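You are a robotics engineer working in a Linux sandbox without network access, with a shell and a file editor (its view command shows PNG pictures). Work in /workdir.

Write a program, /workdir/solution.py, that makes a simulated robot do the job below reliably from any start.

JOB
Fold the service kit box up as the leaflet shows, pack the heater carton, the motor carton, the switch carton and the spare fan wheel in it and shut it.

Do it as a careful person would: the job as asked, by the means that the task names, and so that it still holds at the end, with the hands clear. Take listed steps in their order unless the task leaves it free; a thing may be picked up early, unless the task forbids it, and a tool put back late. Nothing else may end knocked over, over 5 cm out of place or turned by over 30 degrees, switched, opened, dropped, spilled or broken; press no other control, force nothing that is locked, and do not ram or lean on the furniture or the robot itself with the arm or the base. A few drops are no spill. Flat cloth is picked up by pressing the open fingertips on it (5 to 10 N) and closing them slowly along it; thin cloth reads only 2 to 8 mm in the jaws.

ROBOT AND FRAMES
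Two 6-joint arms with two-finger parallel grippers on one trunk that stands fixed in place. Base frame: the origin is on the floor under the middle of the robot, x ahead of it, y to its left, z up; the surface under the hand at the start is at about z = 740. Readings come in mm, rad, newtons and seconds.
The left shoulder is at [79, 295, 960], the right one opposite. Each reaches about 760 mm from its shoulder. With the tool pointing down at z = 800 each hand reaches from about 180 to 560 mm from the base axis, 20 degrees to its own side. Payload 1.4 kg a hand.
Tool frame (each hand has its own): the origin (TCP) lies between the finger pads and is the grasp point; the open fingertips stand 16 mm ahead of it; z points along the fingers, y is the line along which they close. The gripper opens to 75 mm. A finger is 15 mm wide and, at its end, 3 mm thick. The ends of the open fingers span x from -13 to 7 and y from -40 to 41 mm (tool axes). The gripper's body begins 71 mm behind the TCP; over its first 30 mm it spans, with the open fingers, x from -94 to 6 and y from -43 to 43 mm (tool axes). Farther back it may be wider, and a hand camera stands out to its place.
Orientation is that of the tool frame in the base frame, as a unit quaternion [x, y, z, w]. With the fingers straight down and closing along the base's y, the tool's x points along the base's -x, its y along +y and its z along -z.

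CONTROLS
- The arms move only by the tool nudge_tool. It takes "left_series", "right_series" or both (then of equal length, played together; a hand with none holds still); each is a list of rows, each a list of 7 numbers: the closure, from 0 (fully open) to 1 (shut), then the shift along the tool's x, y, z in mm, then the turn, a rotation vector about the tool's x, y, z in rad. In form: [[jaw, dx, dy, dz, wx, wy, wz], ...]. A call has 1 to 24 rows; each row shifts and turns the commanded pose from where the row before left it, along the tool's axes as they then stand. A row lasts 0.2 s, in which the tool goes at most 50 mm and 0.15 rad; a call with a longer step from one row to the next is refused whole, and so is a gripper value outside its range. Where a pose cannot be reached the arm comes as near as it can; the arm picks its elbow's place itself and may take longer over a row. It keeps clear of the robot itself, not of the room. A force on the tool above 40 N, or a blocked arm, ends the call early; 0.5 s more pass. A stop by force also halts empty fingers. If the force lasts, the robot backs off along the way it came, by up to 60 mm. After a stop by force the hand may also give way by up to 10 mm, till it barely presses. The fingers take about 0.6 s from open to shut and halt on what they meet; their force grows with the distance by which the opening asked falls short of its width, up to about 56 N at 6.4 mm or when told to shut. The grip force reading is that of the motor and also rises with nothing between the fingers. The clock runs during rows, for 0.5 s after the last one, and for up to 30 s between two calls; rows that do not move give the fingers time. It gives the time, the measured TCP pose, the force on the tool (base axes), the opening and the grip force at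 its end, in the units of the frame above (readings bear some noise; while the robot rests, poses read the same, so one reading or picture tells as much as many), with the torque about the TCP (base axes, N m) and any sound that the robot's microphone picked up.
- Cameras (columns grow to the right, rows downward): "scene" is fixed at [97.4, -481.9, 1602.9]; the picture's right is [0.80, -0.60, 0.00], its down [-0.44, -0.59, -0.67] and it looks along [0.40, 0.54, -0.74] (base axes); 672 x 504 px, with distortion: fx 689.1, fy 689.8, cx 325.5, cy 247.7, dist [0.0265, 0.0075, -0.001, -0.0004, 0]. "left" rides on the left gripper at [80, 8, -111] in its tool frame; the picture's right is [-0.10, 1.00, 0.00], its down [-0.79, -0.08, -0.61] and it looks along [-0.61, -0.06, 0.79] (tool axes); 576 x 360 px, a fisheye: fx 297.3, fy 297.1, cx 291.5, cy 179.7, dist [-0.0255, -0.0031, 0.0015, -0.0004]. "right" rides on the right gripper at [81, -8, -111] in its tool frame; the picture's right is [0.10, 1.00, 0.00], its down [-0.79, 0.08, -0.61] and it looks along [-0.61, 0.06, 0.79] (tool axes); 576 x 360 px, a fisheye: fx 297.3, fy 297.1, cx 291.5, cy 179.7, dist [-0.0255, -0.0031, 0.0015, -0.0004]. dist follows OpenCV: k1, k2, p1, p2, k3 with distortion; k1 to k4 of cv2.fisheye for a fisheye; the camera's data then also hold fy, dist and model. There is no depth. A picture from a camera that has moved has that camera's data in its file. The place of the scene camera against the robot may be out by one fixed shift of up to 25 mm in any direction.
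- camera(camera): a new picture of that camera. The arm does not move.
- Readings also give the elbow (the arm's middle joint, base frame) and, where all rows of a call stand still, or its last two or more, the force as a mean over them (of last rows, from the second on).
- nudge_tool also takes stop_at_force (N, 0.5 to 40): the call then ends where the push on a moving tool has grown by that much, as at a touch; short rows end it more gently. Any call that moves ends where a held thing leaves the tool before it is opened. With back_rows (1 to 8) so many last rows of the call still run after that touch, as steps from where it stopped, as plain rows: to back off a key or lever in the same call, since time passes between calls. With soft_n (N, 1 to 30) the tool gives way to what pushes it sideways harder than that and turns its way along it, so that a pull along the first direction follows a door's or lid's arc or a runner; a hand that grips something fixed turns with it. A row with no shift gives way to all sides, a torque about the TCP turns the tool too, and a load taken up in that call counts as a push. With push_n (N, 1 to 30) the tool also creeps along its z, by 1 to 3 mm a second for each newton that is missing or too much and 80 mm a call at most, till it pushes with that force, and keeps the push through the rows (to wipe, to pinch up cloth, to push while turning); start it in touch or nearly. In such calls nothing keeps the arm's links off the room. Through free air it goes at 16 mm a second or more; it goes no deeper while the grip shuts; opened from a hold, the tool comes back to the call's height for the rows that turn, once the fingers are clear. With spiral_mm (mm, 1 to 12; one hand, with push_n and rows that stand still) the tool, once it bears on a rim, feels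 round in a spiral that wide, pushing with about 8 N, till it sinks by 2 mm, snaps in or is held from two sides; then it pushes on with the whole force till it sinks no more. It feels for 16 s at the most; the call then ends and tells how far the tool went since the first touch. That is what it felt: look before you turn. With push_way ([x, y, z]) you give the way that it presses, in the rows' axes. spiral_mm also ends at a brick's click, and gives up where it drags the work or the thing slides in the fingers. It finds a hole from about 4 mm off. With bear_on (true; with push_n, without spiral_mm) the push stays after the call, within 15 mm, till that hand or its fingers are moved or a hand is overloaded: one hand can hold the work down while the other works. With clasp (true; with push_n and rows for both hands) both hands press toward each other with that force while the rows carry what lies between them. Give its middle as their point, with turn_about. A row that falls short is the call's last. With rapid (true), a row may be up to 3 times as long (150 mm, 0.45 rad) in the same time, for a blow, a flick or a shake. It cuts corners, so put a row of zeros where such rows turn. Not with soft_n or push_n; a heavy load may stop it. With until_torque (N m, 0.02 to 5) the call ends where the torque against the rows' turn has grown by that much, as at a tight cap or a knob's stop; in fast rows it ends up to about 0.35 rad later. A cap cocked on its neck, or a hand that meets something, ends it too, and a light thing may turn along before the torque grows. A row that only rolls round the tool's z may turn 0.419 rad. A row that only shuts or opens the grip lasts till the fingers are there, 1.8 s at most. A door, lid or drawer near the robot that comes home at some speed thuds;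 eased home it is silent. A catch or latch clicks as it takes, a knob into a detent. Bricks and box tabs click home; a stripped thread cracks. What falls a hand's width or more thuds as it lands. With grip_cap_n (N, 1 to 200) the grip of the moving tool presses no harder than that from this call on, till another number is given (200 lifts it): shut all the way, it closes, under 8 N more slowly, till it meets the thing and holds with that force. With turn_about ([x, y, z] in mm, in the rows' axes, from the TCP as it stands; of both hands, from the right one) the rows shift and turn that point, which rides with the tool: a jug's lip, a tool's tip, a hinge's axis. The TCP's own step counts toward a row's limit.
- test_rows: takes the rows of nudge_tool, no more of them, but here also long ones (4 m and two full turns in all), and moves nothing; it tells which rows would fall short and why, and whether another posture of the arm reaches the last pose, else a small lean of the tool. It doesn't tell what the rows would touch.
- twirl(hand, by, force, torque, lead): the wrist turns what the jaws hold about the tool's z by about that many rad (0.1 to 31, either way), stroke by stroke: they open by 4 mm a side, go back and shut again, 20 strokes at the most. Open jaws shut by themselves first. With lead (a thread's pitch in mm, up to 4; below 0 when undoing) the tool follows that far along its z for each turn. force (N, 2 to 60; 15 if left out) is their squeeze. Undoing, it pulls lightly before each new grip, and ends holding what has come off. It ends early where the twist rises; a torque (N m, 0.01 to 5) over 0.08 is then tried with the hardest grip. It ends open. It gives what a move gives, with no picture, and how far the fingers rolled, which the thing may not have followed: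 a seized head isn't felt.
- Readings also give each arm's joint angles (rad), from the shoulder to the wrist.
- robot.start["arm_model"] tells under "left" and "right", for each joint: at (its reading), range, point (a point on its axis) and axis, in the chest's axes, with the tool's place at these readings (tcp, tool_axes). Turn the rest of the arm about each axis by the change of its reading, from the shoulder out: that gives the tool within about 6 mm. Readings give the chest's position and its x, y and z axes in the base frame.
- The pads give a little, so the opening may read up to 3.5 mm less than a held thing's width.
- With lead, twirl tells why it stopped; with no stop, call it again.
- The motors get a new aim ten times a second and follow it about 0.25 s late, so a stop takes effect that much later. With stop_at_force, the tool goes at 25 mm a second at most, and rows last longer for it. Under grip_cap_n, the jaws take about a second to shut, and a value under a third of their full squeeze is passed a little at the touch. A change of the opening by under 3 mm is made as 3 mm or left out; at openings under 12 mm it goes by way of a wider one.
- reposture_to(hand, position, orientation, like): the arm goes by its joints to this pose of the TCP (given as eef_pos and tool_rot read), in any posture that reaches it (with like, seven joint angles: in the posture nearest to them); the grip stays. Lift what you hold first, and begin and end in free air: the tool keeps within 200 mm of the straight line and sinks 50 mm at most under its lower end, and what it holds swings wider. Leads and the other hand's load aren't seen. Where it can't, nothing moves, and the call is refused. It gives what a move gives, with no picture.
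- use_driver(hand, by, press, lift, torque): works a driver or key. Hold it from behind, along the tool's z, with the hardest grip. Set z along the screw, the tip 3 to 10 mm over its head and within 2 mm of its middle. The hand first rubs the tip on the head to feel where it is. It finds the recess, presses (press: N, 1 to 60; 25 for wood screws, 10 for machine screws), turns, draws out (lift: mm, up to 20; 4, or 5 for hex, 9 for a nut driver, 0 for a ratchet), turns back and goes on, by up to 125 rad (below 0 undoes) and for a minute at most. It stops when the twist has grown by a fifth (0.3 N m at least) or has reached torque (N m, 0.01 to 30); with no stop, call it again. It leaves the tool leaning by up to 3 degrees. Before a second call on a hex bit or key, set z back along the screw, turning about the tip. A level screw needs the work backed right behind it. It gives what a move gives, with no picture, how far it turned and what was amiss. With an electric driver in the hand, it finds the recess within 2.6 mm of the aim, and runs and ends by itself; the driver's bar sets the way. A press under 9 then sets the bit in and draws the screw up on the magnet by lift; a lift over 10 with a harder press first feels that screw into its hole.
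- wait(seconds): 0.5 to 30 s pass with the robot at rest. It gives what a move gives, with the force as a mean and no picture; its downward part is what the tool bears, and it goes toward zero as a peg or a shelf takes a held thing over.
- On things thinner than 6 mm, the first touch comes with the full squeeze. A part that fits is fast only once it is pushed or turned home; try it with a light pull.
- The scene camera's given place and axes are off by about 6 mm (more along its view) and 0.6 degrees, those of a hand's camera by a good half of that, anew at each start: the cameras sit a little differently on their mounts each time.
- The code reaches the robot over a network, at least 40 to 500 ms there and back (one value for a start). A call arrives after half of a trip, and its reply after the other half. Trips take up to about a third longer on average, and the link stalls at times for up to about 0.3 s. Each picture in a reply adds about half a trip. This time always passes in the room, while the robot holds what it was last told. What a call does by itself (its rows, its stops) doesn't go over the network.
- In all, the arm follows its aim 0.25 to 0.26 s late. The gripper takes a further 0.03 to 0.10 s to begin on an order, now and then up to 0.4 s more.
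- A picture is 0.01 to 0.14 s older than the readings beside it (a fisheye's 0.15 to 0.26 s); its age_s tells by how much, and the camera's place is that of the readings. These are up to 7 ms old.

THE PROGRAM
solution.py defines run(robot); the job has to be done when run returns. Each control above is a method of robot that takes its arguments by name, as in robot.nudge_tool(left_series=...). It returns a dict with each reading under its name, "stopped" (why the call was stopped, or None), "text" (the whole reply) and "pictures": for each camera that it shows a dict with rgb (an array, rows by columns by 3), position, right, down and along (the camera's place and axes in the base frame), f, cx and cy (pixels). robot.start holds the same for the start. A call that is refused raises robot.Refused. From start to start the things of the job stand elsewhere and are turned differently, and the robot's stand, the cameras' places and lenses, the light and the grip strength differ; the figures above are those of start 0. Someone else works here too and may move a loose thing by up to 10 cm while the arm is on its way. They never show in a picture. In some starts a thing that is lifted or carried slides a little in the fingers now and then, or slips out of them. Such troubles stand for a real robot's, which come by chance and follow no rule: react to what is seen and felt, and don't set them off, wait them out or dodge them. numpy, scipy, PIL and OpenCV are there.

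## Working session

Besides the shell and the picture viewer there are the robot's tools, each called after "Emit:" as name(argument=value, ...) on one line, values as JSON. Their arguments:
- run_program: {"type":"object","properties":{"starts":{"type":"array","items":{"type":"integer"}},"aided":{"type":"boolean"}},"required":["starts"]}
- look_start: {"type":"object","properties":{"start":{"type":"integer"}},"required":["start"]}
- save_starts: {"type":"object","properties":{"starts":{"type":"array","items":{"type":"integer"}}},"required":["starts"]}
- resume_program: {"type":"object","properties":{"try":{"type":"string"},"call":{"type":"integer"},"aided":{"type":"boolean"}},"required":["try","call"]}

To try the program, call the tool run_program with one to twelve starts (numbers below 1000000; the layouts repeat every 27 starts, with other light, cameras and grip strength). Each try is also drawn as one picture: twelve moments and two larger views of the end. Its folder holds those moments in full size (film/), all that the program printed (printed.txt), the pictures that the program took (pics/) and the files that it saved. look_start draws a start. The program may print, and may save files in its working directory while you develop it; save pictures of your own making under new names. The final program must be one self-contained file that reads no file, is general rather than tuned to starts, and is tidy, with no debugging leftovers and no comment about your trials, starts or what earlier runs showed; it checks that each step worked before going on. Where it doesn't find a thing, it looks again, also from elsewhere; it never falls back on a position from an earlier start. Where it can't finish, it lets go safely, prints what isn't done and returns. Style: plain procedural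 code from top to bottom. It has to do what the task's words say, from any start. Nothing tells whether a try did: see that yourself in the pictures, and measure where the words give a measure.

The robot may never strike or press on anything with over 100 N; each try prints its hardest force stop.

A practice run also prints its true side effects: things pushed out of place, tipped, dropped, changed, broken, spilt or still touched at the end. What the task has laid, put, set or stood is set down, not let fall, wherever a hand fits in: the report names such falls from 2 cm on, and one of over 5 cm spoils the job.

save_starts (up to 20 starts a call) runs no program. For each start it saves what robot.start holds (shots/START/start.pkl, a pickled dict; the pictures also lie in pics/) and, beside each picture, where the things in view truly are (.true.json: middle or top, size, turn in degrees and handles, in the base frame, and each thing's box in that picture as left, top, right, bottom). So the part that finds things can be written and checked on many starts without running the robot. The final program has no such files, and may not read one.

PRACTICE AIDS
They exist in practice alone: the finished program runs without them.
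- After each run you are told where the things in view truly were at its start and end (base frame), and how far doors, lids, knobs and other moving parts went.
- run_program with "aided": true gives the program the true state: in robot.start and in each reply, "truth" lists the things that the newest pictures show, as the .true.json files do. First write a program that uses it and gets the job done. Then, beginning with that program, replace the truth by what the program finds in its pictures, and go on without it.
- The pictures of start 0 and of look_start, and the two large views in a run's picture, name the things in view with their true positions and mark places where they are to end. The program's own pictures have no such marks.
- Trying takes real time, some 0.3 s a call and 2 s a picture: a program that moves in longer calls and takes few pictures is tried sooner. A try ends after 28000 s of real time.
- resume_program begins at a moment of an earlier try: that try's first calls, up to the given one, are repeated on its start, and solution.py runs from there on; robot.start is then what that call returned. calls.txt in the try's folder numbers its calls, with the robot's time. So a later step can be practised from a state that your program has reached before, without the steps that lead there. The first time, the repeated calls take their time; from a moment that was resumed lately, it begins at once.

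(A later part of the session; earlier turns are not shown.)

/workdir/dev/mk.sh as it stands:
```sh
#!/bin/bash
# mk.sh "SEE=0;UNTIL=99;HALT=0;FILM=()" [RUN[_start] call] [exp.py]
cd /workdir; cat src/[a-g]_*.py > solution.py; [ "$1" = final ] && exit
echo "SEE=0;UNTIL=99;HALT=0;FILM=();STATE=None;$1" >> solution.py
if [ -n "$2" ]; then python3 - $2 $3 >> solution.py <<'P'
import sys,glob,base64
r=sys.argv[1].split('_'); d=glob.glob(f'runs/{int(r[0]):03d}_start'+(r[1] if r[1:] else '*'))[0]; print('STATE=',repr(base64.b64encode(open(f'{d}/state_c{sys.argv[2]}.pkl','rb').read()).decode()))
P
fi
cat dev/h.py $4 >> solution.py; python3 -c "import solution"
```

```bash
cd /workdir; cat src/c_motion.py
```

```text
# ---------------------------------------------------------------- moving

# A pose of the fingertips with an opening (None keeps it) and a force that the hand is to exert at a point.
Aim = namedtuple('Aim', 'p R width force at', defaults=(None, None, None))
Option = namedtuple('Option', 'score hand aims shape')


def other(hand):
    return HANDS[hand == 'left']


def call(control, **arguments):
    try:
        reply = getattr(S.robot, control)(**arguments)
    except S.robot.Refused as refusal:
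        raise Trouble(f'{control} was refused: {refusal}')
    if control not in ('camera', 'test_rows'):
        S.reply = reply
        S.clicked |= 'click' in reply['text']
    return reply


def reading(hand):
    R = Rotation.from_quat(S.reply[hand + '_tool_rot']).as_matrix()
    return S.reply[hand + '_eef_pos'] + TIP * R[:, 2], R


def opening(hand):
    return S.reply[hand + '_opening']


def corrected(hand, q, errors=None):
    """Where the hand truly is at these joint readings, given the errors of the joints and of the shoulder's place."""
    errors = S.errors[hand] if errors is None else errors
    p, R = forward(hand, q + errors[:6] + sag(q))[:2]
    return Aim(p + errors[6:], R)


def actual(hand):
    return corrected(hand, inverse(hand, *reading(hand))[0])


def joints(hand, aim):
    q = inverse(hand, aim.p - S.errors[hand][6:], aim.R)[0] - S.errors[hand][:6]
    return q - sag(q)


def command(hand, aim):
    """The pose to ask for: the soft joints have to be led beyond the aim to exert its force."""
    q = joints(hand, aim)
    if aim.force is not None:
        axes, places = forward(hand, q + S.errors[hand][:6])[2:]
        lever = (aim.p if aim.at is None else aim.at) - S.errors[hand][6:] - places
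        q = q + np.cross(axes, lever / 1000) @ aim.force / STIFFNESS
    return forward(hand, q)[:2]


def in_box(p, R, width=None, force=None, at=None, pose=None):
    origin, axes = box_frame(pose)
    return Aim(origin + axes @ p, axes @ R * (1, S.mirror, 1), width,
               None if force is None else axes @ force, None if at is None else origin + axes @ at)


def to_box(aim):
    origin, axes = box_frame()
    return Aim((aim.p - origin) @ axes, axes.T @ aim.R * (1, S.mirror, 1), aim.width,
               None if aim.force is None else aim.force @ axes)


def clear_of(aim, up=0, back=0, width=None):
    """An aim without its force, raised and drawn back along the fingers."""
    return Aim(aim.p + UP * up - back * aim.R[:, 2], aim.R, aim.width if width is None else width)


def row(start, end, jaw):
    (p, R), (p_end, R_end) = start, end
    shift = p_end - TIP * R_end[:, 2] - p + TIP * R[:, 2]
    return [float(value) for value in (jaw, *(shift @ R), *turn_vector(R.T @ R_end))]


def move(paths, step=25, spin=.12, again=2, **options):
    """Lead the hands together through their aims, by at most `step` mm and `spin` rad a row."""
    poses = {hand: [S.sent[hand]] for hand in paths}
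    jaws = {hand: [S.jaws[hand]] for hand in paths}
    heading_for = []
    for index in range(max(map(len, paths.values()))):
        legs, count = {}, 1
        for hand, aims in paths.items():
            S.aim[hand] = aim = aims[min(index, len(aims) - 1)]
            (p, R), (p_end, R_end), jaw = poses[hand][-1], command(hand, aim), jaws[hand][-1]
            jaw_end = jaw if aim.width is None else np.clip(1 - aim.width / 75, 0, 1)
            legs[hand] = p, R, jaw, p_end - p, turn_vector(R.T @ R_end), jaw_end - jaw
            count = max(count, np.linalg.norm(p_end - p) / step, np.linalg.norm(legs[hand][4]) / spin)
        for share in np.linspace(0, 1, int(np.ceil(count)) + 1)[1:]:
            heading_for.append(index)
            for hand, (p, R, jaw, shift, twist, closing) in legs.items():
                poses[hand].append((p + shift * share, R @ rotation(twist * share)))
                jaws[hand].append(np.clip(jaw + closing * share, 0, 1))
    rows = {hand: list(map(row, poses[hand], poses[hand][1:], jaws[hand][1:])) for hand in paths}
    for first in range(0, len(heading_for), 24):
        reply = call('nudge_tool', **{hand + '_series': rows[hand][first:first + 24] for hand in paths}, **options)
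        ended = re.search(r'(?:stopped in|as the arm can:) row (\d+)', reply['stopped'] or reply['text'])
        last = min(len(heading_for), first + (int(ended[1]) if ended else 24))
        for hand in paths:
            S.sent[hand], S.jaws[hand] = poses[hand][last], jaws[hand][last]
        rest = {hand: aims[min(heading_for[last - 1], len(aims) - 1):] for hand, aims in paths.items()}
        if reply['stopped']:
            S.sent = {hand: reading(hand) for hand in HANDS}
            if again and not S.carried and 'left the tool' in reply['stopped']:
                return move({hand: rest.get(hand, []) + [S.aim[hand]] for hand in HANDS}, step, spin, again - 1, **options)
            S.aim = {hand: actual(hand)._replace(width=opening(hand)) for hand in HANDS}
            raise Trouble(reply['stopped'])
        if 'out of reach' in reply['text']:
            for hand in paths:
                if f'{hand} hand out of reach' in reply['text']:
                    S.sent[hand], S.aim[hand] = reading(hand), actual(hand)._replace(width=opening(hand))
                    rest[hand] = [eased(hand, aim, .16 - .05 * again) for aim in rest[hand]]
            if again:
                return move(rest, step, spin, again - 1, **options)
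            raise Trouble('a pose was out of reach')


def go(hand, aims, **options):
    move({hand: aims}, **options)


def follow(hand, aims, lead=0, gain=.8, **options):
    """Go through the aims with a lead that makes up for the arm's lag; gives the lead for what follows."""
    go(hand, [aim._replace(p=aim.p + lead) for aim in aims], **options)
    lead = lead + gain * (aims[-1].p - actual(hand).p)
    return lead * min(1, 35 / np.linalg.norm(lead))


def trace(hand, aims, lead=0, **options):
    for aim in aims:
        lead = follow(hand, [aim], lead, **options)
    return lead


def set_jaws(hand, width, rows=3, **options):
    go(hand, [S.aim[hand]._replace(width=width)] * rows, **options)


def freedom(hand, aim):
    """How freely the arm takes an aim, in rad or in units of 100 mm; below zero it cannot."""
    sent = command(hand, aim)
    margins = [(hand_points(aim.p, aim.R, aim.width or 0)[HAND[:, 2] < -61, 2].min() - TABLE) / 100,
               inverse(hand, aim.p - S.errors[hand][6:], aim.R)[1] / 100]
    if aim.force is not None:
        margins += [1.25 - np.linalg.norm(sent[0] - aim.p) / 100,
                    3 * (.36 - np.linalg.norm(turn_vector(sent[1] @ aim.R.T)))]
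    for p, R in [sent] + [aim[:2]] * (aim.force is not None):
        q, stretch = inverse(hand, p, R)
        points = hand_points(p, R, 40)
        trunk = np.interp(points[:, 2], [850, 930], [178, 150]) - 25 * (HAND[:, 0] > 55)
        margins += [(q - LOW).min(), (HIGH - q).min(), stretch / 100, (points[:, 0] - trunk).min() / 150,
                    (forward(hand, q)[3][3:, 0].min() - 165) / 200]
    return min(margins)


def eased(hand, aim, margin):
    """The aim, tilted about the fingertips as little as it takes to give the arm that much freedom."""
    tilted = (aim._replace(R=turn(sign * axis, angle) @ aim.R)
              for angle in range(0, 25, 3) for axis in np.eye(3) for sign in (1, -1))
    return max(tilted, key=lambda pose: min(margin, freedom(hand, pose)))


def ranked(candidates, ignore=(), depth=0, gap=None):
    """Options, best first, from (hand, aims, penalty, shape). The hand has to clear the parts, and with `gap`
    also the card from `depth` behind the fingertips on, but for what `ignore` names."""
    options = []
    for hand, aims, penalty, shape in candidates:
        least = .3
        for aim in aims:
            least = min(least, freedom(hand, aim)) if least > 0 else least
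        if least > 0:
            options.append(Option(least - penalty, hand, aims, shape))

    def fits(option):
        points = np.array([hand_points(aim.p, aim.R, aim.width or 0) for aim in option.aims])
        return part_gap(points.reshape(-1, 3), ignore) > 3 and (
            gap is None or card_gap(points[:, HAND[:, 2] <= -depth].reshape(-1, 3), ignore) > gap)

    return list(itertools.islice(filter(fits, sorted(options, key=lambda option: -option.score)), 250))


def passable(*options):
    """Ask the robot whether it can play these options one after the other."""
    rows, last = {hand: [] for hand in HANDS}, dict(S.sent)
    for _, hand, aims, _ in options:
        start, end = joints(hand, S.aim[hand]), joints(hand, aims[0])
        for aim in [corrected(hand, start + (end - start) * share) for share in (.33, .66)] + list(aims):
            rows[hand].append(row(last[hand], command(hand, aim), .5))
            rows[other(hand)].append([.5] + [0.] * 6)
            last[hand] = command(hand, aim)
    return 'fall short' not in call('test_rows', **{hand + '_series': rows[hand] for hand in HANDS})['text']


def choose(options, skip=0):
    """The best option that the robot can play; `skip` passes over those that have been tried."""
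    playable = list(itertools.islice(filter(passable, options[:20]), skip + 1))
    if not playable:
        raise Trouble('no arm gets there')
    return playable[-1]


def arm_gap(hand, aim):
    return apart(arm_balls(hand, aim.p, aim.R), arm_balls(other(hand), *actual(other(hand))[:2]))


def room(hand, aim):
    """Clearance of a hand, and of what it carries, from the card, the parts, the table and the other arm."""
    points = hand_points(aim.p, aim.R, aim.width)
    if S.carried and S.carried[0] == hand:
        points = np.vstack([points, aim.p + S.carried[1] @ aim.R.T])
    return min(card_gap(points), part_gap(points), points[:, 2].min() - TABLE, arm_gap(hand, aim) - 10,
               20 + 200 * freedom(hand, aim))


def travel(hand, aim, step=40):
    """Swing through free air to an aim, by a higher way if the direct one is not clear."""
    def raised(pose, height):
        return np.clip(joints(hand, clear_of(pose, height)), LOW + .1, HIGH - .1)

    start = S.aim[hand]
    width = 75 * (1 - S.jaws[hand]) if aim.width is None else aim.width
    routes = [[]] + [[raised(start, height), raised(aim, height)] for height in (40, 90, 150)]
    routes += [[raised(start, height), joints(hand, home(hand)), raised(aim, height)] for height in (60, 130)]
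    wanted = min(22, room(hand, clear_of(start, width=width)), room(hand, clear_of(aim, width=width))) - 3
    paths = []
    for route in routes:
        route = [joints(hand, start)] + route + [joints(hand, aim)]
        path = [corrected(hand, q)._replace(width=width) for a, b in zip(route, route[1:])
                for q in np.linspace(a, b, int(abs(b - a).max() / .1) + 2)[1:]]
        paths.append((min(room(hand, pose) for pose in path), path))
        if paths[-1][0] >= wanted:
            break
    go(hand, max(paths, key=lambda entry: entry[0])[1], step=step, spin=.145)


def home(hand):
    """Beside the box and well above it, with the camera on it."""
    return Aim(np.array([330., 280 * SIDE[hand], 945]), turn(EX, -35 * SIDE[hand]) @ frame(-UP, -EX), 75)


def settle(hand):
    """Name the commanded pose outright, as the relative steps add up small errors."""
    p, R = S.sent[hand]
    call('reposture_to', hand=hand, position=(p - TIP * R[:, 2]).tolist(),
         orientation=Rotation.from_matrix(R).as_quat().tolist())


def go_home(hand):
    if np.linalg.norm(S.aim[hand].p - home(hand).p) > 1:
        S.errors[hand] = S.usual_errors[hand]
        travel(hand, home(hand)._replace(width=None))
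        set_jaws(hand, 75, grip_cap_n=200)
        settle(hand)


def pointing(hand, p, lean, side=0, roll=0):
    """Fingers down at p, leaning away from the shoulder and to the side, and rolled."""
    out = unit((p - shoulder(hand)) * (1, 1, 0))
    return frame(out * np.tan(np.radians(lean)) + cross(UP, out) * np.tan(np.radians(side)) - UP, turn(UP, roll) @ -out)
```

```bash
cd /workdir; dev/mk.sh "SEE=2;HALT=0;UNTIL=99;FILM=()"
```

```text
(no output)
```

Emit:
run_program(starts=[9,3,4,6], aided=true)

```text
start 9: the program ran to its end; ended at 2098 s after 1049 calls; force stops 0; side effects: none; picture: runs/114_start9/film.png
truly, at the start (base frame, mm): service kit box middle [484.0, -34.0, 741.0], turned -152.0 degrees; heater carton middle [422.0, 252.0, 753.0], turned -146.0 degrees; service kit box inside top [485.0, -36.0, 743.0], turned -152.0 degrees; motor carton middle [713.0, 84.0, 753.0], turned 162.0 degrees; switch carton middle [432.0, -364.0, 751.0], turned 141.0 degrees; spare fan wheel middle [401.0, -283.0, 748.0], turned -90.0 degrees; service kit box right front ear middle [342.0, -4.0, 741.0], turned to -0.0 degrees (shut 90.0, open 0.0); service kit box inner wall middle [413.0, 97.0, 741.0], turned to -0.0 degrees (shut 90.0, open 0.0); service kit box wall top middle [426.0, 72.0, 741.0], turned to -0.0 degrees (shut 90.0, open 0.0); service kit box front wall middle [440.0, 48.0, 741.0], turned to -0.0 degrees (shut 90.0, open 0.0); service kit box right side middle [387.0, -87.0, 741.0], turned to 0.0 degrees (shut 90.0, open 0.0); service kit box right back ear middle [431.0, -169.0, 741.0], turned to 0.0 degrees (shut 90.0, open 0.0); service kit box right lid wing middle [484.0, -245.0, 741.0], turned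 to 0.0 degrees (shut 90.0, open 0.0); service kit box left front ear middle [537.0, 102.0, 741.0], turned to -0.0 degrees (shut 90.0, open 0.0); service kit box back wall middle [529.0, -117.0, 741.0], turned to -0.0 degrees (shut 90.0, open 0.0); service kit box lid middle [571.0, -195.0, 741.0], turned to -0.0 degrees (shut 90.0, open 0.0)
truly, at the end (base frame, mm): service kit box middle [401.0, 70.0, 741.0], turned 175.0 degrees; service kit box wall top middle [407.0, 135.0, 791.0], turned to 83.4 degrees (shut 90.0, open 0.0); service kit box front wall middle [407.0, 139.0, 766.0], turned to 89.5 degrees (shut 90.0, open 0.0); service kit box inner wall middle [407.0, 132.0, 767.0], turned to 95.7 degrees (shut 90.0, open 0.0); service kit box right side middle [315.0, 78.0, 766.0], turned to 89.7 degrees (shut 90.0, open 0.0); service kit box right lid wing middle [322.0, 72.0, 769.0], turned to 98.5 degrees (shut 90.0, open 0.0); service kit box lid middle [400.0, 63.0, 787.0], turned to 95.3 degrees (shut 90.0, open 0.0); service kit box left side middle [487.0, 62.0, 766.0], turned to 89.8 degrees (shut 90.0, open 0.0); service kit box right back ear middle [336.0, 9.0, 766.0], turned to 89.5 degrees (shut 90.0, open 0.0); service kit box back wall middle [395.0, 0.0, 766.0], turned to 87.7 degrees (shut 90.0, open 0.0)
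truly, parts that move: service kit box right front ear turns from 90 (shut) to 0 (open) degrees: -0 at the start, -1.1 to 151.3 on the way, 89.6 at the end; service kit box inner wall turns from 90 (shut) to 0 (open) degrees: -0 at the start, -0 to 131.6 on the way, 95.7 at the end; service kit box wall top turns from 90 (shut) to 0 (open) degrees: -0 at the start, -0.3 to 89.1 on the way, 83.4 at the end; service kit box front wall turns from 90 (shut) to 0 (open) degrees: -0 at the start, -0.1 to 91.4 on the way, 89.5 at the end; service kit box right side turns from 90 (shut) to 0 (open) degrees: 0 at the start, 0 to 123.6 on the way, 89.7 at the end; service kit box right back ear turns from 90 (shut) to 0 (open) degrees: 0 at the start, -1 to 172 on the way, 89.5 at the end; service kit box right lid wing turns from 90 (shut) to 0 (open) degrees: 0 at the start, 0 to 172 on the way, 98.5 at the end; service kit box left front ear turns from 90 (shut) to 0 (open) degrees: -0 at the start, -5.9 to 158.5 on the way, 89.6 at the end
Could not lock the front wall this time: the inner wall did not come down
Could not pack the spare fan wheel this time: stopped in row 3 (right hand): the held thing left the tool; the commanded pose is now the measured one

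start 3: the program ran to its end; ended at 1797 s after 979 calls; force stops 0; side effects: none; picture: runs/114_start3/film.png
truly, at the start (base frame, mm): service kit box middle [475.0, -21.0, 741.0], turned -168.0 degrees; heater carton middle [529.0, 262.0, 753.0], turned 134.0 degrees; service kit box inside top [475.0, -23.0, 743.0], turned -168.0 degrees; motor carton middle [389.0, 259.0, 753.0], turned 144.0 degrees; switch carton middle [357.0, -325.0, 751.0], turned -134.0 degrees; spare fan wheel middle [568.0, -410.0, 748.0], turned 53.0 degrees; service kit box right back ear middle [386.0, -136.0, 741.0], turned to 0.0 degrees (shut 90.0, open 0.0); service kit box right front ear middle [346.0, 48.0, 741.0], turned to -0.0 degrees (shut 90.0, open 0.0); service kit box right side middle [366.0, -45.0, 741.0], turned to -0.0 degrees (shut 90.0, open 0.0); service kit box right lid wing middle [417.0, -223.0, 741.0], turned to 0.0 degrees (shut 90.0, open 0.0); service kit box inner wall middle [443.0, 125.0, 741.0], turned to 0.0 degrees (shut 90.0, open 0.0); service kit box wall top middle [449.0, 98.0, 741.0], turned to -0.0 degrees (shut 90.0, open 0.0); service kit box back wall middle [495.0, -112.0, 741.0], turned to -0.0 degrees (shut 90.0, open 0.0); service kit box front wall middle [455.0, 71.0, 741.0], turned to -0.0 degrees (shut 90.0, open 0.0); service kit box lid middle [514.0, -199.0, 741.0], turned to -0.0 degrees (shut 90.0, open 0.0); service kit box lid flap middle [532.0, -281.0, 741.0], turned to 0.0 degrees (shut 90.0, open 0.0)
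truly, at the end (base frame, mm): service kit box wall top middle [407.0, 123.0, 791.0], turned to 83.0 degrees (shut 90.0, open 0.0); service kit box front wall middle [407.0, 126.0, 766.0], turned to 89.5 degrees (shut 90.0, open 0.0); service kit box inner wall middle [407.0, 119.0, 767.0], turned to 96.1 degrees (shut 90.0, open 0.0); service kit box right side middle [316.0, 63.0, 766.0], turned to 89.7 degrees (shut 90.0, open 0.0); service kit box right lid wing middle [323.0, 57.0, 769.0], turned to 98.4 degrees (shut 90.0, open 0.0); service kit box lid middle [402.0, 50.0, 787.0], turned to 95.3 degrees (shut 90.0, open 0.0); service kit box left side middle [489.0, 52.0, 766.0], turned to 89.8 degrees (shut 90.0, open 0.0); service kit box back wall middle [398.0, -13.0, 766.0], turned to 87.7 degrees (shut 90.0, open 0.0); yellow banded nozzle middle [370.0, -600.0, 763.0], turned -90.0 degrees; blue banded nozzle middle [445.0, -640.0, 767.0], turned -90.0 degrees; red banded nozzle middle [370.0, -680.0, 767.0], turned -90.0 degrees
truly, parts that move: service kit box right back ear turns from 90 (shut) to 0 (open) degrees: 0 at the start, -1 to 172 on the way, 89.5 at the end; service kit box right front ear turns from 90 (shut) to 0 (open) degrees: -0 at the start, -1 to 154.8 on the way, 89.6 at the end; service kit box right side turns from 90 (shut) to 0 (open) degrees: -0 at the start, -0 to 121.1 on the way, 89.7 at the end; service kit box right lid wing turns from 90 (shut) to 0 (open) degrees: 0 at the start, 0 to 172 on the way, 98.4 at the end; service kit box inner wall turns from 90 (shut) to 0 (open) degrees: 0 at the start, 0 to 122.6 on the way, 96.1 at the end; service kit box wall top turns from 90 (shut) to 0 (open) degrees: -0 at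 the start, -0.2 to 89 on the way, 83 at the end; service kit box back wall turns from 90 (shut) to 0 (open) degrees: -0 at the start, -1 to 90.6 on the way, 87.7 at the end; service kit box front wall turns from 90 (shut) to 0 (open) degrees: -0 at the start, -0.1 to 93.8 on the way, 89.5 at the end
Could not pack the spare fan wheel this time: the spare fan wheel has been moved

start 4: the program ran to its end; ended at 2227 s after 1272 calls; force stops 0; side effects: none; picture: runs/114_start4/film.png
truly, at the start (base frame, mm): service kit box middle [454.0, 202.0, 741.0], turned -157.0 degrees; heater carton middle [342.0, 440.0, 753.0], turned -126.0 degrees; service kit box inside top [455.0, 201.0, 743.0], turned -157.0 degrees; motor carton middle [687.0, 346.0, 753.0], turned 70.0 degrees; switch carton middle [424.0, -135.0, 751.0], turned -19.0 degrees; spare fan wheel middle [657.0, -297.0, 748.0], turned 80.0 degrees; yellow banded nozzle middle [320.0, -500.0, 763.0], turned -90.0 degrees; service kit box right front ear middle [315.0, 247.0, 741.0], turned to -0.0 degrees (shut 90.0, open 0.0); service kit box right side middle [352.0, 160.0, 741.0], turned to 0.0 degrees (shut 90.0, open 0.0); service kit box front wall middle [418.0, 289.0, 741.0], turned to -0.0 degrees (shut 90.0, open 0.0); service kit box wall top middle [408.0, 315.0, 741.0], turned to -0.0 degrees (shut 90.0, open 0.0); blue banded nozzle middle [395.0, -540.0, 767.0], turned -90.0 degrees; service kit box inner wall middle [397.0, 340.0, 741.0], turned to -0.0 degrees (shut 90.0, open 0.0); red banded nozzle middle [320.0, -580.0, 767.0], turned -90.0 degrees; service kit box right back ear middle [388.0, 74.0, 741.0], turned to 0.0 degrees (shut 90.0, open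 0.0); service kit box back wall middle [490.0, 116.0, 741.0], turned to -0.0 degrees (shut 90.0, open 0.0)
truly, at the end (base frame, mm): service kit box middle [407.0, 86.0, 741.0], turned 175.0 degrees; heater carton middle [420.0, 48.0, 756.0], turned 178.0 degrees; service kit box inside top [406.0, 84.0, 743.0], turned 175.0 degrees; motor carton middle [436.0, 103.0, 756.0], turned 175.0 degrees; switch carton middle [340.0, 69.0, 754.0], turned -94.0 degrees; spare fan wheel middle [384.0, 100.0, 751.0], turned 87.0 degrees; service kit box wall top middle [412.0, 152.0, 791.0], turned to 82.8 degrees (shut 90.0, open 0.0); service kit box front wall middle [413.0, 155.0, 766.0], turned to 89.5 degrees (shut 90.0, open 0.0); service kit box inner wall middle [412.0, 148.0, 767.0], turned to 96.2 degrees (shut 90.0, open 0.0); service kit box right side middle [320.0, 94.0, 766.0], turned to 88.8 degrees (shut 90.0, open 0.0); yellow banded nozzle middle [320.0, -500.0, 763.0], turned -90.0 degrees; service kit box lid flap middle [400.0, 17.0, 919.0], turned to 43.6 degrees (shut 90.0, open 0.0); service kit box right lid wing middle [320.0, 20.0, 844.0], turned to 95.6 degrees (shut 90.0, open 0.0); service kit box lid middle [398.0, -6.0, 843.0], turned to 46.2 degrees (shut 90.0, open 0.0); blue banded nozzle middle [395.0, -540.0, 767.0], turned -90.0 degrees; service kit box left side middle [493.0, 78.0, 766.0], turned to 88.9 degrees (shut 90.0, open 0.0)
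truly, parts that move: service kit box right front ear turns from 90 (shut) to 0 (open) degrees: -0 at the start, -0.9 to 155.6 on the way, 89.6 at the end; service kit box right side turns from 90 (shut) to 0 (open) degrees: 0 at the start, 0 to 120.7 on the way, 88.8 at the end; service kit box front wall turns from 90 (shut) to 0 (open) degrees: -0 at the start, -0.1 to 94.1 on the way, 89.5 at the end; service kit box wall top turns from 90 (shut) to 0 (open) degrees: -0 at the start, -0.3 to 88.3 on the way, 82.8 at the end; service kit box inner wall turns from 90 (shut) to 0 (open) degrees: -0 at the start, -0 to 123.5 on the way, 96.2 at the end; service kit box right back ear turns from 90 (shut) to 0 (open) degrees: 0 at the start, -0.9 to 160.7 on the way, 89.1 at the end; service kit box back wall turns from 90 (shut) to 0 (open) degrees: -0 at the start, -3.5 to 90.6 on the way, 68.1 at the end; service kit box left front ear turns from 90 (shut) to 0 (open) degrees: -0 at the start, -5.4 to 159.7 on the way, 89.6 at the end
Could not pack the motor carton this time: stopped in row 4 (left hand): the held thing left the tool; the commanded pose is now the measured one

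start 6: the program ran to its end; ended at 1976 s after 1085 calls; force stops 0; side effects: none; picture: runs/114_start6/film.png
truly, at the start (base frame, mm): service kit box middle [533.0, -31.0, 741.0], turned 151.0 degrees; heater carton middle [529.0, 322.0, 753.0], turned 145.0 degrees; service kit box inside top [532.0, -32.0, 743.0], turned 151.0 degrees; motor carton middle [349.0, 339.0, 753.0], turned -160.0 degrees; switch carton middle [574.0, -357.0, 751.0], turned -2.0 degrees; spare fan wheel middle [625.0, -237.0, 748.0], turned -135.0 degrees; service kit box right lid wing middle [357.0, -146.0, 741.0], turned to 0.0 degrees (shut 90.0, open 0.0); service kit box lid middle [446.0, -191.0, 741.0], turned to -0.0 degrees (shut 90.0, open 0.0); service kit box lid flap middle [406.0, -265.0, 741.0], turned to 0.0 degrees (shut 90.0, open 0.0); service kit box right back ear middle [391.0, -60.0, 741.0], turned to 0.0 degrees (shut 90.0, open 0.0); service kit box back wall middle [489.0, -113.0, 741.0], turned to -0.0 degrees (shut 90.0, open 0.0); service kit box right side middle [436.0, 22.0, 741.0], turned to -0.0 degrees (shut 90.0, open 0.0); service kit box right front ear middle [481.0, 106.0, 741.0], turned to -0.0 degrees (shut 90.0, open 0.0); service kit box left lid wing middle [533.0, -242.0, 741.0], turned to 0.0 degrees (shut 90.0, open 0.0); service kit box left back ear middle [586.0, -166.0, 741.0], turned to 0.0 degrees (shut 90.0, open 0.0); service kit box front wall middle [578.0, 52.0, 741.0], turned to -0.0 degrees (shut 90.0, open 0.0)
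truly, at the end (base frame, mm): service kit box wall top middle [403.0, 122.0, 791.0], turned to 85.4 degrees (shut 90.0, open 0.0); service kit box front wall middle [403.0, 125.0, 766.0], turned to 89.4 degrees (shut 90.0, open 0.0); service kit box inner wall middle [403.0, 118.0, 767.0], turned to 93.7 degrees (shut 90.0, open 0.0); service kit box right side middle [313.0, 60.0, 766.0], turned to 89.7 degrees (shut 90.0, open 0.0); service kit box right lid wing middle [320.0, 55.0, 769.0], turned to 98.9 degrees (shut 90.0, open 0.0); service kit box lid middle [399.0, 49.0, 787.0], turned to 95.3 degrees (shut 90.0, open 0.0); service kit box back wall middle [395.0, -14.0, 766.0], turned to 87.7 degrees (shut 90.0, open 0.0); service kit box left side middle [486.0, 51.0, 766.0], turned to 89.8 degrees (shut 90.0, open 0.0); yellow banded nozzle middle [320.0, -650.0, 763.0], turned -90.0 degrees; blue banded nozzle middle [395.0, -690.0, 767.0], turned -90.0 degrees
truly, parts that move: service kit box right lid wing turns from 90 (shut) to 0 (open) degrees: 0 at the start, 0 to 172 on the way, 98.9 at the end; service kit box lid turns from 90 (shut) to 0 (open) degrees: -0 at the start, -1.8 to 95.3 on the way, 95.3 at the end; service kit box lid flap turns from 90 (shut) to 0 (open) degrees: 0 at the start, 0 to 118.7 on the way, 84.4 at the end; service kit box right back ear turns from 90 (shut) to 0 (open) degrees: 0 at the start, -0.7 to 172 on the way, 89.4 at the end; service kit box back wall turns from 90 (shut) to 0 (open) degrees: -0 at the start, -2.8 to 90.7 on the way, 87.7 at the end; service kit box right side turns from 90 (shut) to 0 (open) degrees: -0 at the start, -0 to 124.8 on the way, 89.7 at the end; service kit box right front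 ear turns from 90 (shut) to 0 (open) degrees: -0 at the start, -0.8 to 151.6 on the way, 89.6 at the end; service kit box left lid wing turns from 90 (shut) to 0 (open) degrees: 0 at the start, 0 to 172 on the way, 99.2 at the end
Could not pack the spare fan wheel this time: the spare fan wheel is nowhere to be seen
```

```bash
cd /workdir; cat dev/sum.sh; dev/sum.sh 114 | cut -c1-220; grep -n "shut the" runs/114_start4/log.txt; tail -5 runs/114_start4/log.txt | cut -c1-200
```

```text
#!/bin/bash
cd /workdir; date; n=$(ls runs | tail -1 | cut -c1-3); for r in runs/${1:-$n}_*; do echo $r; grep -E '^(#####|===|   TROUBLE|Traceback|[A-Za-z]*Error)|STOP' $r/log.txt | grep -vE 'try 0|##### step|held thing left' | cut -c1-130; done
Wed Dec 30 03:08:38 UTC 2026
runs/114_start3
   TROUBLE the spare fan wheel has been moved
=== pack the spare fan wheel try 1 (call 892, step 8)
##### END 974 t=1772
runs/114_start4
=== fold the near back ear try 1 (call 306, step 4)
=== fold the near back ear try 2 (call 351, step 4)
=== fold the near side try 1 (call 482, step 4)
=== fold the near side try 2 (call 504, step 4)
=== fold the near side try 3 (call 526, step 4)
=== pack the motor carton try 1 (call 932, step 8)
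=== pack the motor carton try 2 (call 950, step 8)
=== pack the motor carton try 3 (call 968, step 8)
=== shut the lid try 1 (call 1106, step 9)
=== shut the lid try 2 (call 1146, step 9)
=== shut the lid try 3 (call 1187, step 9)
=== shut the lid try 4 (call 1228, step 9)
##### FAILED GiveUp('shut the lid')
runs/114_start6
=== pack the spare fan wheel try 1 (call 914, step 8)
   TROUBLE the spare fan wheel is nowhere to be seen
=== pack the spare fan wheel try 2 (call 972, step 8)
##### END 1080 t=1951
runs/114_start9
   TROUBLE the inner wall did not come down
=== lock the front wall try 1 (call 491, step 5)
=== pack the heater carton try 1 (call 850, step 8)
=== pack the motor carton try 1 (call 886, step 8)
=== pack the spare fan wheel try 1 (call 972, step 8)
##### END 1044 t=2072
897:##### step 9 shut the box (call 1052) t=1878
898:=== shut the lid try 0 (call 1052, step 9)
946:=== shut the lid try 1 (call 1106, step 9)
982:=== shut the lid try 2 (call 1146, step 9)
1018:=== shut the lid try 3 (call 1187, step 9)
1054:=== shut the lid try 4 (call 1228, step 9)
1091:##### FAILED GiveUp('shut the lid')
#1265 travel:529<go_home l:88,-195,202 e-1,0,-2 F-5,-2,0 o0 g46 | lid=46
#1266 go_home:548<review l:89,-194,203 e-1,1,-1 F-2,0,-1 o75 g0 | 
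#1267 settle:540<go_home | 
   SEE#1271 review:889<press_lid 404,81,-95 back=54 lid=43 flap=51 NW=95 err [-0.4, -2.9, 0.5] back=54/68 flap=51/44 NBE=0/89 BAD
##### FAILED GiveUp('shut the lid')
```

```bash
cd /workdir; sed -n '897,981p' runs/114_start4/log.txt | grep -v 'travel\|settle\|go_home:' | sed 's/tuck_flap:[0-9]*<shut_lid/tuck/; s/swing_lid_over:[0-9]*<tuck_flap/swing/' | cut -c1-150; grep PART runs/114_start4/log.txt | tail -19
```

```text
##### step 9 shut the box (call 1052) t=1878
=== shut the lid try 0 (call 1052, step 9)
   OPT tuck left 0.30  z0,50,-87 x100,0,0 5
   SEE#1056 look:879<tuck_flap 398,46,-94 NW=100 err [-0.4, -1.4, 0.5] NBE=0/90 BAD tip 1,0,0
#1057 tuck l:-2,-63,42 e-2,1,4 F0,-2,1 o45 g0 | 
#1058 tuck l:-1,-64,41 e-1,1,3 F0,-1,0 o21 g0 | 
#1059 tuck l:-1,-64,39 e-2,1,3 F0,0,1 o21 g0 | 
   OPT lift_lid:1859<tuck_flap right 0.18  z-41,-36,-84 x91,-16,-37 3
   SEE#1063 look:879<lift_lid 399,50,-93 flap=61 NW=96 err [0.9, 2.3, 0.6] NBE=0/90 BAD tip 0,1,2
#1064 lift_lid:1863<tuck_flap r:4,255,32 e4,1,1 F2,0,2 o40 g0 | 
#1065 lift_lid:1864<tuck_flap r:3,255,32 e3,1,0 F-1,1,-1 o2 g37 | flap=65
#1066 lift_lid:1867<tuck_flap r:1,146,180 e1,5,0 F2,4,-1 o2 g36 | lid=5 flap=46
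#1067 lift_lid:1870<tuck_flap r:25,249,143 e0,0,-3 F4,0,-3 o34 g0 | flap=54
   SEE#1069 look:879<lift_lid 402,51,-93 back=12 lid=2 flap=53 err [1.2, 0.7, 0.8] back=12/4 NBE=0/90 BAD tip 1,1,1
   OPT swing right 0.30  z0,-79,-62 x100,0,0 5
#1072 swing r:1,275,18 e1,0,1 F3,0,0 o19 g0 | lid=0
#1073 swing r:3,155,98 e3,-3,3 F-4,2,0 o46 g0 | lid=5
#1074 swing r:1,123,84 e1,-9,12 F1,1,1 o46 g0 | back=66
#1075 swing r:1,101,87 e1,-8,6 F0,1,-1 o46 g0 | back=78
#1076 swing r:0,78,86 e0,-5,3 F1,3,1 o46 g0 | back=90 lid=7
#1077 swing r:1,63,74 e1,2,-3 F2,4,1 o46 g0 | lid=27
#1078 swing r:1,52,65 e1,0,-3 F2,4,3 o50 g0 | lid=46
#1079 swing r:1,52,61 e1,2,1 F2,5,4 o56 g0 | lid=49
#1080 tuck l:2,-126,78 e2,1,-3 F-1,0,-1 o0 g46 | flap=52
#1081 tuck r:1,48,54 e1,-2,-5 F4,3,3 o56 g1 | lid=61
   SEE#1083 look:879<tuck_flap 402,53,-94 back=93 lid=57 flap=61 NW=83 err [1.3, 1.0, 0.3] flap=61/52 NBE=0/92 NW=83/98 BAD tip 0,0,0
#1084 tuck l:-1,-102,74 e-1,0,3 F5,1,1 o0 g46 | 
#1085 tuck l:1,-76,70 e0,-1,1 F0,-2,0 o0 g46 r:1,49,53 e1,-1,-6 F4,5,3 o56 g1 | lid=63 flap=55
#1086 tuck l:1,-63,67 e1,-1,-3 F1,-3,-1 o0 g46 r:1,50,56 e1,0,-3 F0,4,5 o56 g0 | lid=59 flap=79
#1087 tuck l:0,-52,69 e1,-1,-3 F0,-3,-2 o0 g46 r:1,49,59 e1,0,0 F-1,3,5 o56 g0 | lid=55 flap=96
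#1088 tuck l:1,-51,69 e1,-1,-3 F1,-3,-2 o0 g46 r:1,49,59 e1,0,1 F-2,4,6 o56 g0 | flap=98
#1089 tuck l:0,-49,59 e1,2,-2 F0,-3,-2 o0 g46 r:1,48,54 e1,0,3 F0,5,9 o60 g0 | lid=58 flap=106
#1090 tuck l:0,-50,47 e2,4,-3 F0,-2,-2 o0 g46 r:1,47,49 e1,-1,3 F1,4,11 o60 g2 | lid=64 flap=108
#1091 tuck l:1,-55,44 e2,2,-6 F0,-2,-2 o0 g47 r:1,46,40 e1,-1,-3 F-1,2,12 o60 g4 | lid=75
#1092 tuck l:0,-58,47 e2,1,-5 F0,0,-1 o0 g46 r:1,46,40 e1,0,-2 F-1,2,15 o60 g4 | flap=105
#1093 tuck l:0,-113,76 e0,-1,-5 F1,0,-1 o0 g46 r:1,47,41 e1,0,-2 F1,1,11 o60 g2 | flap=98
#1094 press_lid:1935<tuck_flap r:1,48,43 e1,2,2 F2,2,12 o60 g2 | 
#1095 press_lid:1936<tuck_flap r:3,48,113 e3,2,-16 F1,1,-2 o60 g0 | back=72 lid=54 flap=62
#1096 press_lid:1936<tuck_flap r:2,47,125 e2,1,-4 F1,1,-1 o60 g0 | back=70
   SEE#1106 review:889<press_lid 401,54,-94 back=47 lid=49 flap=56 NW=89 err [-0.2, -3.1, 0.0] back=47/70 lid=49/43 flap=56/62 NBE=0/92 NW=89/98 BAD
=== shut the lid try 1 (call 1106, step 9)
   OPT tuck left 0.30  z0,50,-87 x100,0,0 4
   SEE#1110 look:879<tuck_flap 402,55,-94 lid=44 NW=94 err [0.2, -2.1, -0.1] back=49/70 flap=56/62 NBE=0/92 BAD tip 0,0,0
#1111 tuck l:-2,-64,41 e-2,0,3 F0,0,2 o44 g0 | back=50
#1112 tuck l:0,-65,40 e0,0,2 F1,-1,0 o20 g0 | 
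#1113 tuck l:-1,-64,39 e-1,0,2 F-6,-1,-1 o20 g0 | 
   OPT swing right 0.30  z0,-69,-72 x100,0,0 5
#1116 swing r:0,159,93 e0,2,1 F1,0,2 o50 g0 | 
#1117 swing r:0,72,79 e0,1,0 F2,2,1 o47 g0 | back=70 lid=50
#1118 swing r:1,59,76 e1,2,1 F2,1,0 o47 g0 | back=76 lid=52
#1119 swing r:0,52,70 e0,0,3 F3,4,2 o52 g1 | back=79 lid=58
#1120 swing r:0,46,66 e0,-4,6 F1,1,3 o55 g0 | back=82 lid=60
#1121 tuck l:2,-125,77 e2,2,-5 F4,0,-1 o0 g46 | 
#1122 tuck r:0,46,65 e0,-4,6 F1,2,3 o55 g0 | FBE=93
   SEE#1124 look:879<tuck_flap 402,58,-94 NW=83 err [1.0, 1.0, -0.3] NBE=0/91 NW=83/98 BAD tip 0,0,0
#1125 tuck l:-1,-102,73 e-1,1,2 F-1,-1,1 o0 g46 | 
#1126 tuck l:1,-72,73 e0,3,4 F-3,0,1 o0 g45 r:0,48,65 e0,-2,6 F2,2,4 o54 g0 | 
#1127 tuck l:1,-58,72 e1,7,4 F1,-2,0 o0 g46 r:0,47,65 e0,-3,6 F1,2,5 o54 g0 | back=84 flap=64
#1128 tuck l:2,-54,69 e2,4,1 F1,-4,-1 o0 g45 r:0,47,65 e0,-3,6 F2,4,4 o54 g0 | flap=72
#1129 tuck l:2,-53,68 e3,3,1 F1,-4,-1 o0 g46 r:0,47,65 e0,-3,7 F1,4,6 o55 g0 | flap=74
#1130 tuck l:1,-50,60 e4,4,3 F0,-3,-1 o0 g46 r:1,47,62 e1,-2,10 F2,4,9 o58 g0 | flap=84
#1131 tuck l:0,-52,45 e4,4,0 F0,-2,-2 o0 g46 r:0,45,53 e0,-2,7 F1,5,11 o61 g4 | lid=68 flap=90
#1132 tuck l:0,-54,45 e3,5,-1 F0,0,0 o0 g45 r:1,46,52 e1,-1,8 F2,5,16 o61 g4 | flap=89 FBE=91
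#1133 tuck l:-1,-56,45 e2,7,-3 F0,1,0 o0 g45 r:1,46,51 e1,-1,9 F0,4,18 o61 g4 | NBE=89 FBE=89
#1134 tuck l:1,-113,77 e1,0,-4 F-2,0,0 o0 g45 r:0,45,42 e0,-2,-1 F-1,-1,9 o61 g3 | lid=79 flap=48 FW=98
#1135 press_lid:1935<tuck_flap r:0,44,43 e0,-2,3 F1,2,10 o58 g2 | back=86
#1136 press_lid:1936<tuck_flap r:2,47,124 e2,1,-5 F1,0,-1 o58 g0 | back=68 lid=55
   SEE#1146 review:889<press_lid 402,61,-94 back=53 lid=44 flap=53 NW=96 err [1.1, -2.4, 0.3] back=53/68 NBE=0/89 FBE=95/89 BAD
   PART switch carton 489,-350,740,180 177,522,0 err [3.7, 0.6, 0.0, 0.9]
   PART heater carton 337,442,740,54 85,-390,0 err [-2.4, 3.5, 0.0, -0.2]
   PART heater carton 336,441,740,54 86,-389,0 err [-2.8, 2.8, 0.0, -0.3]
   PART heater carton 413,14,743,-3 -18,32,3 err [1.0, -1.3, 0.0, -0.5]
   PART motor carton 684,344,740,250 -267,-315,0 err [-0.7, -0.1, 0.0, 0.0]
   PART motor carton 685,343,740,249 -268,-314,0 err [0.7, -1.4, 0.0, -0.6]
   PART motor carton 490,295,740,0 -77,-254,0 err [-1.6, 3.3, 0.0, -0.8]
   PART motor carton 491,292,740,1 -79,-250,0 err [-0.1, 0.0, 0.0, -0.2]
   PART motor carton 491,292,740,1 -78,-250,0 err [-0.4, -0.1, 0.0, -0.1]
   PART motor carton 491,295,740,1 -78,-253,0 err [3.1, 2.4, 0.0, 0.9]
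   PART motor carton 488,292,740,0 -75,-250,0 err [-0.6, -0.2, 0.0, 0.4]
   PART motor carton 488,292,740,0 -75,-250,0 err [0.0, -0.6, 0.0, 0.2]
   PART motor carton 428,65,743,-4 -29,-20,3 err [0.6, -1.4, 0.0, 0.1]
   PART switch carton 489,-349,740,180 -116,390,0 err [4.0, 2.5, 0.0, 0.7]
   PART switch carton 490,-348,740,180 -117,389,0 err [4.9, 3.4, 0.0, 1.0]
   PART switch carton 344,33,743,88 53,17,3 err [5.7, -0.1, 0.0, 2.3]
   PART spare fan wheel 649,-295,740,2 -273,325,0 err [-4.9, 4.0, 0.0, -78.2]
   PART spare fan wheel 645,-295,740,2 -269,325,0 err [-9.4, 4.1, 0.0, -78.2]
   PART spare fan wheel 374,65,743,-4 25,-16,3 err [-1.8, 1.3, 0.0, 87.3]
```

```bash
cd /workdir; cat dev/show.py; ls runs/114_start4/pics | tail -22 | grep png | tr '\n' ' '
```

```text
# show.py RUN call[,call..] [scale] [draw] : recorded views (with the true box drawn if draw)
exec(open('/workdir/dev/off.py').read())
run=sys.argv[1]; calls=[int(x) for x in sys.argv[2].split(',')]; sc=float(sys.argv[3]) if len(sys.argv)>3 else 1; ims=[]; seen=set()
for r in records(run):
    if r['n'] in calls and (r['n'],r['views'][0][2]) not in seen:
        seen.add((r['n'],r['views'][0][2]))
        for v,raw in zip(restore(r),r['views']):
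            im=cv2.resize(cv2.imdecode(raw[4],1)[:,:,::-1],None,fx=sc,fy=sc,interpolation=cv2.INTER_CUBIC if sc>1 else cv2.INTER_AREA)
            if len(sys.argv)>4:
                pose,ang=(r['tpose'],{**S.angles,**r['tangles']}) if sys.argv[4]=='t' else (lambda f:(f.pose,f.angles))(fit_box([unpack_view(*x) for x in r['views']],S.pose,r.get('unsure',())))
                _,px,n,b=visible_rims(v,camera_of(v),placed(pose,ang),EVERYTHING)
                for p,k in zip(px,b): cv2.circle(im,tuple(int(x) for x in ((p+.5)*sc-.5)*4),3,(255,255,0) if k else (0,0,255),-1,16,2)
            cv2.putText(im,str(v.n),(4,16),0,.5,(0,255,255),1); ims.append(im)
c=min(len(ims),max(1,int(1750/ims[0].shape[1]))); ims+=[ims[0]*0]*(-len(ims)%c)
cv2.imwrite('/workdir/v/s.png',np.vstack([np.hstack(ims[i:i+c]) for i in range(0,len(ims),c)]))
947_left.png 950_left.png 957_left.png 964_left.png 969_left.png 971_right.png 975_left.png 978_left.png 990_left.png 995_left.png 997_right.png 
```

```bash
cd /workdir; sed -n 28,62p src/d_vision.py; sed -n 226,334p src/d_vision.py; for s in 3 4 6 9; do grep -A60 "##### step 8" runs/114_start$s/log.txt >/dev/null; echo $s; grep PART runs/114_start$s/log.txt | grep ',743,' | cut -c1-100 | tail -5; done
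```

```text
    return as_view(hand, inverse(hand, *reading(hand))[0], call('camera', camera=hand)['pictures'][hand])


def camera_of(view):
    tool, mount = corrected(view.hand, view.q), S.mount[view.hand]
    return Aim(tool.p + tool.R @ mount.p, tool.R @ mount.R)


def nudged(camera, change):
    return Aim(camera.p + change[:3], rotation(np.radians(change[3:])) @ camera.R)


def project(view, camera, points):
    fx, fy, cx, cy, dist = view.lens
    rays = (points - camera.p) @ camera.R
    radius = np.hypot(rays[..., 0], rays[..., 1]) + 1e-9
    angle = np.minimum(np.arctan2(radius, rays[..., 2]), 1.4)
    return (angle * np.polyval([*dist[3::-1], 1], angle ** 2) / radius)[..., None] * rays[..., :2] * (fx, fy) + (cx, cy)


def rays_through(view, pixels):
    fx, fy, cx, cy, dist = view.lens
    flat = (pixels - (cx, cy)) / (fx, fy)
    angle = radius = np.linalg.norm(flat, axis=1) + 1e-9
    for _ in range(6):
        angle = radius / np.polyval([*dist[3::-1], 1], angle ** 2)
    return np.c_[flat * (np.sin(angle) / radius)[:, None], np.cos(angle)] @ camera_of(view).R.T


def seen_at(view, pixels, height):
    """Where the rays through these pixels meet a level plane."""
    eye, rays = camera_of(view).p, rays_through(view, pixels)
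    return (eye + rays * (height - eye[2]) / np.minimum(rays[:, 2:], -1e-3))[:, :2]




def refine(views, cameras, pose, angles, reaches, chosen, slack=1):
    """Draw the rims of the chosen panels onto the edges in the pictures, looking `reaches` pixels far in turn.
    The pose, the bent hinges and the cameras give way; `slack` is how little the cameras' places are trusted."""
    hinges = [name for name in loose_hinges() if chosen[NAMES.index(name)] and angles[name]]
    start = np.r_[pose, [angles[name] for name in hinges], np.zeros(6 * len(views))]
    spread = np.r_[3.5, 3.5, 2, [4] * len(hinges), np.tile(np.repeat([2.5, .6], 3), len(views))] * slack

    def unpack(x):
        changes = x[3 + len(hinges):].reshape(-1, 6)
        return list(map(nudged, cameras, changes)), x[:3], {**angles, **dict(zip(hinges, x[3:]))}

    def residuals(x):
        moved, *state = unpack(x)
        places = placed(*state)
        return np.concatenate([
            ((project(view, camera, carried_by(places, MODEL.panel[index], MODEL.point[index])) - target) * normals).sum(1)
            for view, camera, (index, target, normals, _) in zip(views, moved, matches)])

    x = start
    for reach in reaches:
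        moved, *state = unpack(x)
        matches, offsets = [], np.linspace(-reach, reach, 33 + 4 * (reach > 8) * reach)
        for view, camera in zip(views, moved):
            index, pixels, normals, backed = visible_rims(view, camera, placed(*state), chosen)
            offset, found = strongest(rim_strength(view, pixels, normals, backed, offsets)[0], offsets, .5)
            found &= ~backed | (reach < 5)
            matches.append((index[found], (pixels + normals * offset[:, None])[found], normals[found],
                            np.where(backed[found], .1, .5)))
        x = solve(residuals, x, start, spread, np.concatenate([match[3] for match in matches]), reach / 3)
    return unpack(x)


def search_poses(views, centre, spans, steps):
    """Poses round `centre`, ordered by how well the box then lies on card in the pictures rather than on table."""
    fill = carried_by(placed((0, 0, 0), S.angles), MODEL.fill_panel, MODEL.fill)[::2]
    xs, ys, headings = (middle + np.arange(-span, span + 1, step) for middle, span, step in zip(centre, spans, steps))
    shifts, scored = np.array(list(itertools.product(xs, ys, [0]))), []
    for heading in headings:
        points = shifts[:, None] + fill @ turn(UP, heading).T
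        score = sum(sample(view.card - 1.5 * view.table, project(view, camera_of(view), points), 0).sum(1)
                    for view in views)
        scored.append((score.max(), np.r_[shifts[score.argmax(), :2], heading]))
    return [pose for _, pose in sorted(scored, key=lambda entry: -entry[0])]


EVERYTHING = family(['floor'])


def rest_angles(name):
    """How a panel may stand when nothing holds it; the two long chains of panels are tried as a whole."""
    if name == 'front':
        return [{'front': front, 'top': top, 'inner': inner} for front in range(0, 61, 6)
                for top, inner in ((0, 0), (0, 25), (0, 45), (8, 65), (36, 70))]
    if name == 'back' and S.angles['lid'] > 20:
        return [{'back': back, 'lid': lid, 'flap': 55 if lid < 80 else 85} for back in range(4, 89, 7)
                for lid in (0, 15, 30, 42, 50, 58, 70, 82, 94)]
    most = 60 if name == 'top' else 125 if name in WINGS + ['flap'] else 103
    return [{name: angle} for angle in (0, *np.arange(5, most, 2.5))]


def fit_box(views, pose, unsure):
    cameras, angles = [camera_of(view) for view in views], dict(S.angles)
    unsure = [name for name in loose_hinges() if name in unsure]
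    sure = ~family(unsure) if len(unsure) < 8 else EVERYTHING
    cameras, pose, angles = refine(views, cameras, pose, angles, (16, 8, 4), sure)
    for name in unsure:
        def merit(guess):
            found, missed = agreement(views, cameras, pose, {**angles, **guess}, family([name]))
            return found - .4 * missed - abs(guess[name] - angles[name]) / 12

        angles.update(max(rest_angles(name), key=merit))
    cameras, pose, angles = refine(views, [camera_of(view) for view in views], pose, angles, (8, 4, 2), EVERYTHING)
    found, missed = agreement(views, cameras, pose, angles, EVERYTHING)
    return SimpleNamespace(pose=pose, angles=angles, cameras=cameras, found=found, missed=missed)


def see_box(views, unsure=()):
    """Update the box's pose and hinge angles, and give the cameras' true poses; of `unsure` hinges little is known."""
    fit = fit_box(views, S.pose, unsure)
    if fit.found < 1.2 * fit.missed:
        moved = fit_box(views, search_poses(views, S.pose, (130, 130, 40), (10, 10, 5))[0], unsure)
        if moved.found > 1.2 * moved.missed and moved.found - fit.found > .4 * (moved.missed - fit.missed) + 10:
            fit = moved
    packed = [name for name, pose in S.parts.items() if in_tray(pose[None, :3])]
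    (origin, axes), turned = box_frame(), fit.pose[2] - S.pose[2]
    S.pose, S.angles = fit.pose, fit.angles
    for name in packed:
        S.parts[name] = np.r_[in_box((S.parts[name][:3] - origin) @ axes, axes).p, S.parts[name][3] + turned]
    return fit.cameras


def look(hand, unsure=()):
    """Look at the box from where the hand is, and correct the hand's readings by what it sees until it goes home."""
    pose, mount, S.errors[hand] = S.pose, S.mount[hand], S.usual_errors[hand]
    camera, = see_box([snap(hand)], unsure)
    S.errors[hand] = S.errors[hand] + np.r_[np.zeros(6), camera.p - camera.R @ mount.R.T @ mount.p - actual(hand).p]
    if abs(offset_to(pose) * (1, 1, 2.5)).max() > 30:
        raise Trouble('the box has moved')


def review(unsure=()):
    """Look at the box from both sides, with both hands out of the way."""
    for hand in HANDS:
        go_home(hand)
    see_box([snap(hand) for hand in HANDS], unsure)


3
   PART heater carton 415,10,743,-185 -18,34,3 err [-0.8, -0.8, 0.0, -0.5]
   PART motor carton 431,64,743,-184 -31,-21,3 err [-0.9, -1.5, 0.0, -1.0]
   PART switch carton 345,32,743,88 52,17,3 err [1.9, -0.6, 0.0, 2.5]
   PART spare fan wheel 374,67,743,116 28,-19,3 err [-2.7, 0.1, 0.0, -43.7]
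4
   PART heater carton 413,14,743,-3 -18,32,3 err [1.0, -1.3, 0.0, -0.5]
   PART motor carton 428,65,743,-4 -29,-20,3 err [0.6, -1.4, 0.0, 0.1]
   PART switch carton 344,33,743,88 53,17,3 err [5.7, -0.1, 0.0, 2.3]
   PART spare fan wheel 374,65,743,-4 25,-16,3 err [-1.8, 1.3, 0.0, 87.3]
6
   PART heater carton 413,12,743,-184 -18,33,3 err [1.1, -0.6, 0.0, -0.9]
   PART motor carton 430,64,743,-3 -32,-21,3 err [-0.0, -0.8, 0.0, -0.4]
   PART switch carton 344,33,743,87 52,16,3 err [3.1, -0.9, 0.0, 0.2]
   PART spare fan wheel 384,62,743,-5 15,-14,3 err [1.3, -0.7, 0.0, 83.5]
9
   PART heater carton 413,15,743,178 -19,32,3 err [3.0, -0.7, 0.0, 2.2]
   PART motor carton 430,65,743,-184 -32,-19,3 err [2.1, -1.8, 0.0, 0.6]
   PART switch carton 344,36,743,87 51,16,3 err [2.9, -1.1, 0.0, 1.6]
   PART spare fan wheel 382,79,743,6 17,-23,3 err [-0.2, 1.5, 0.0, 57.9]
```

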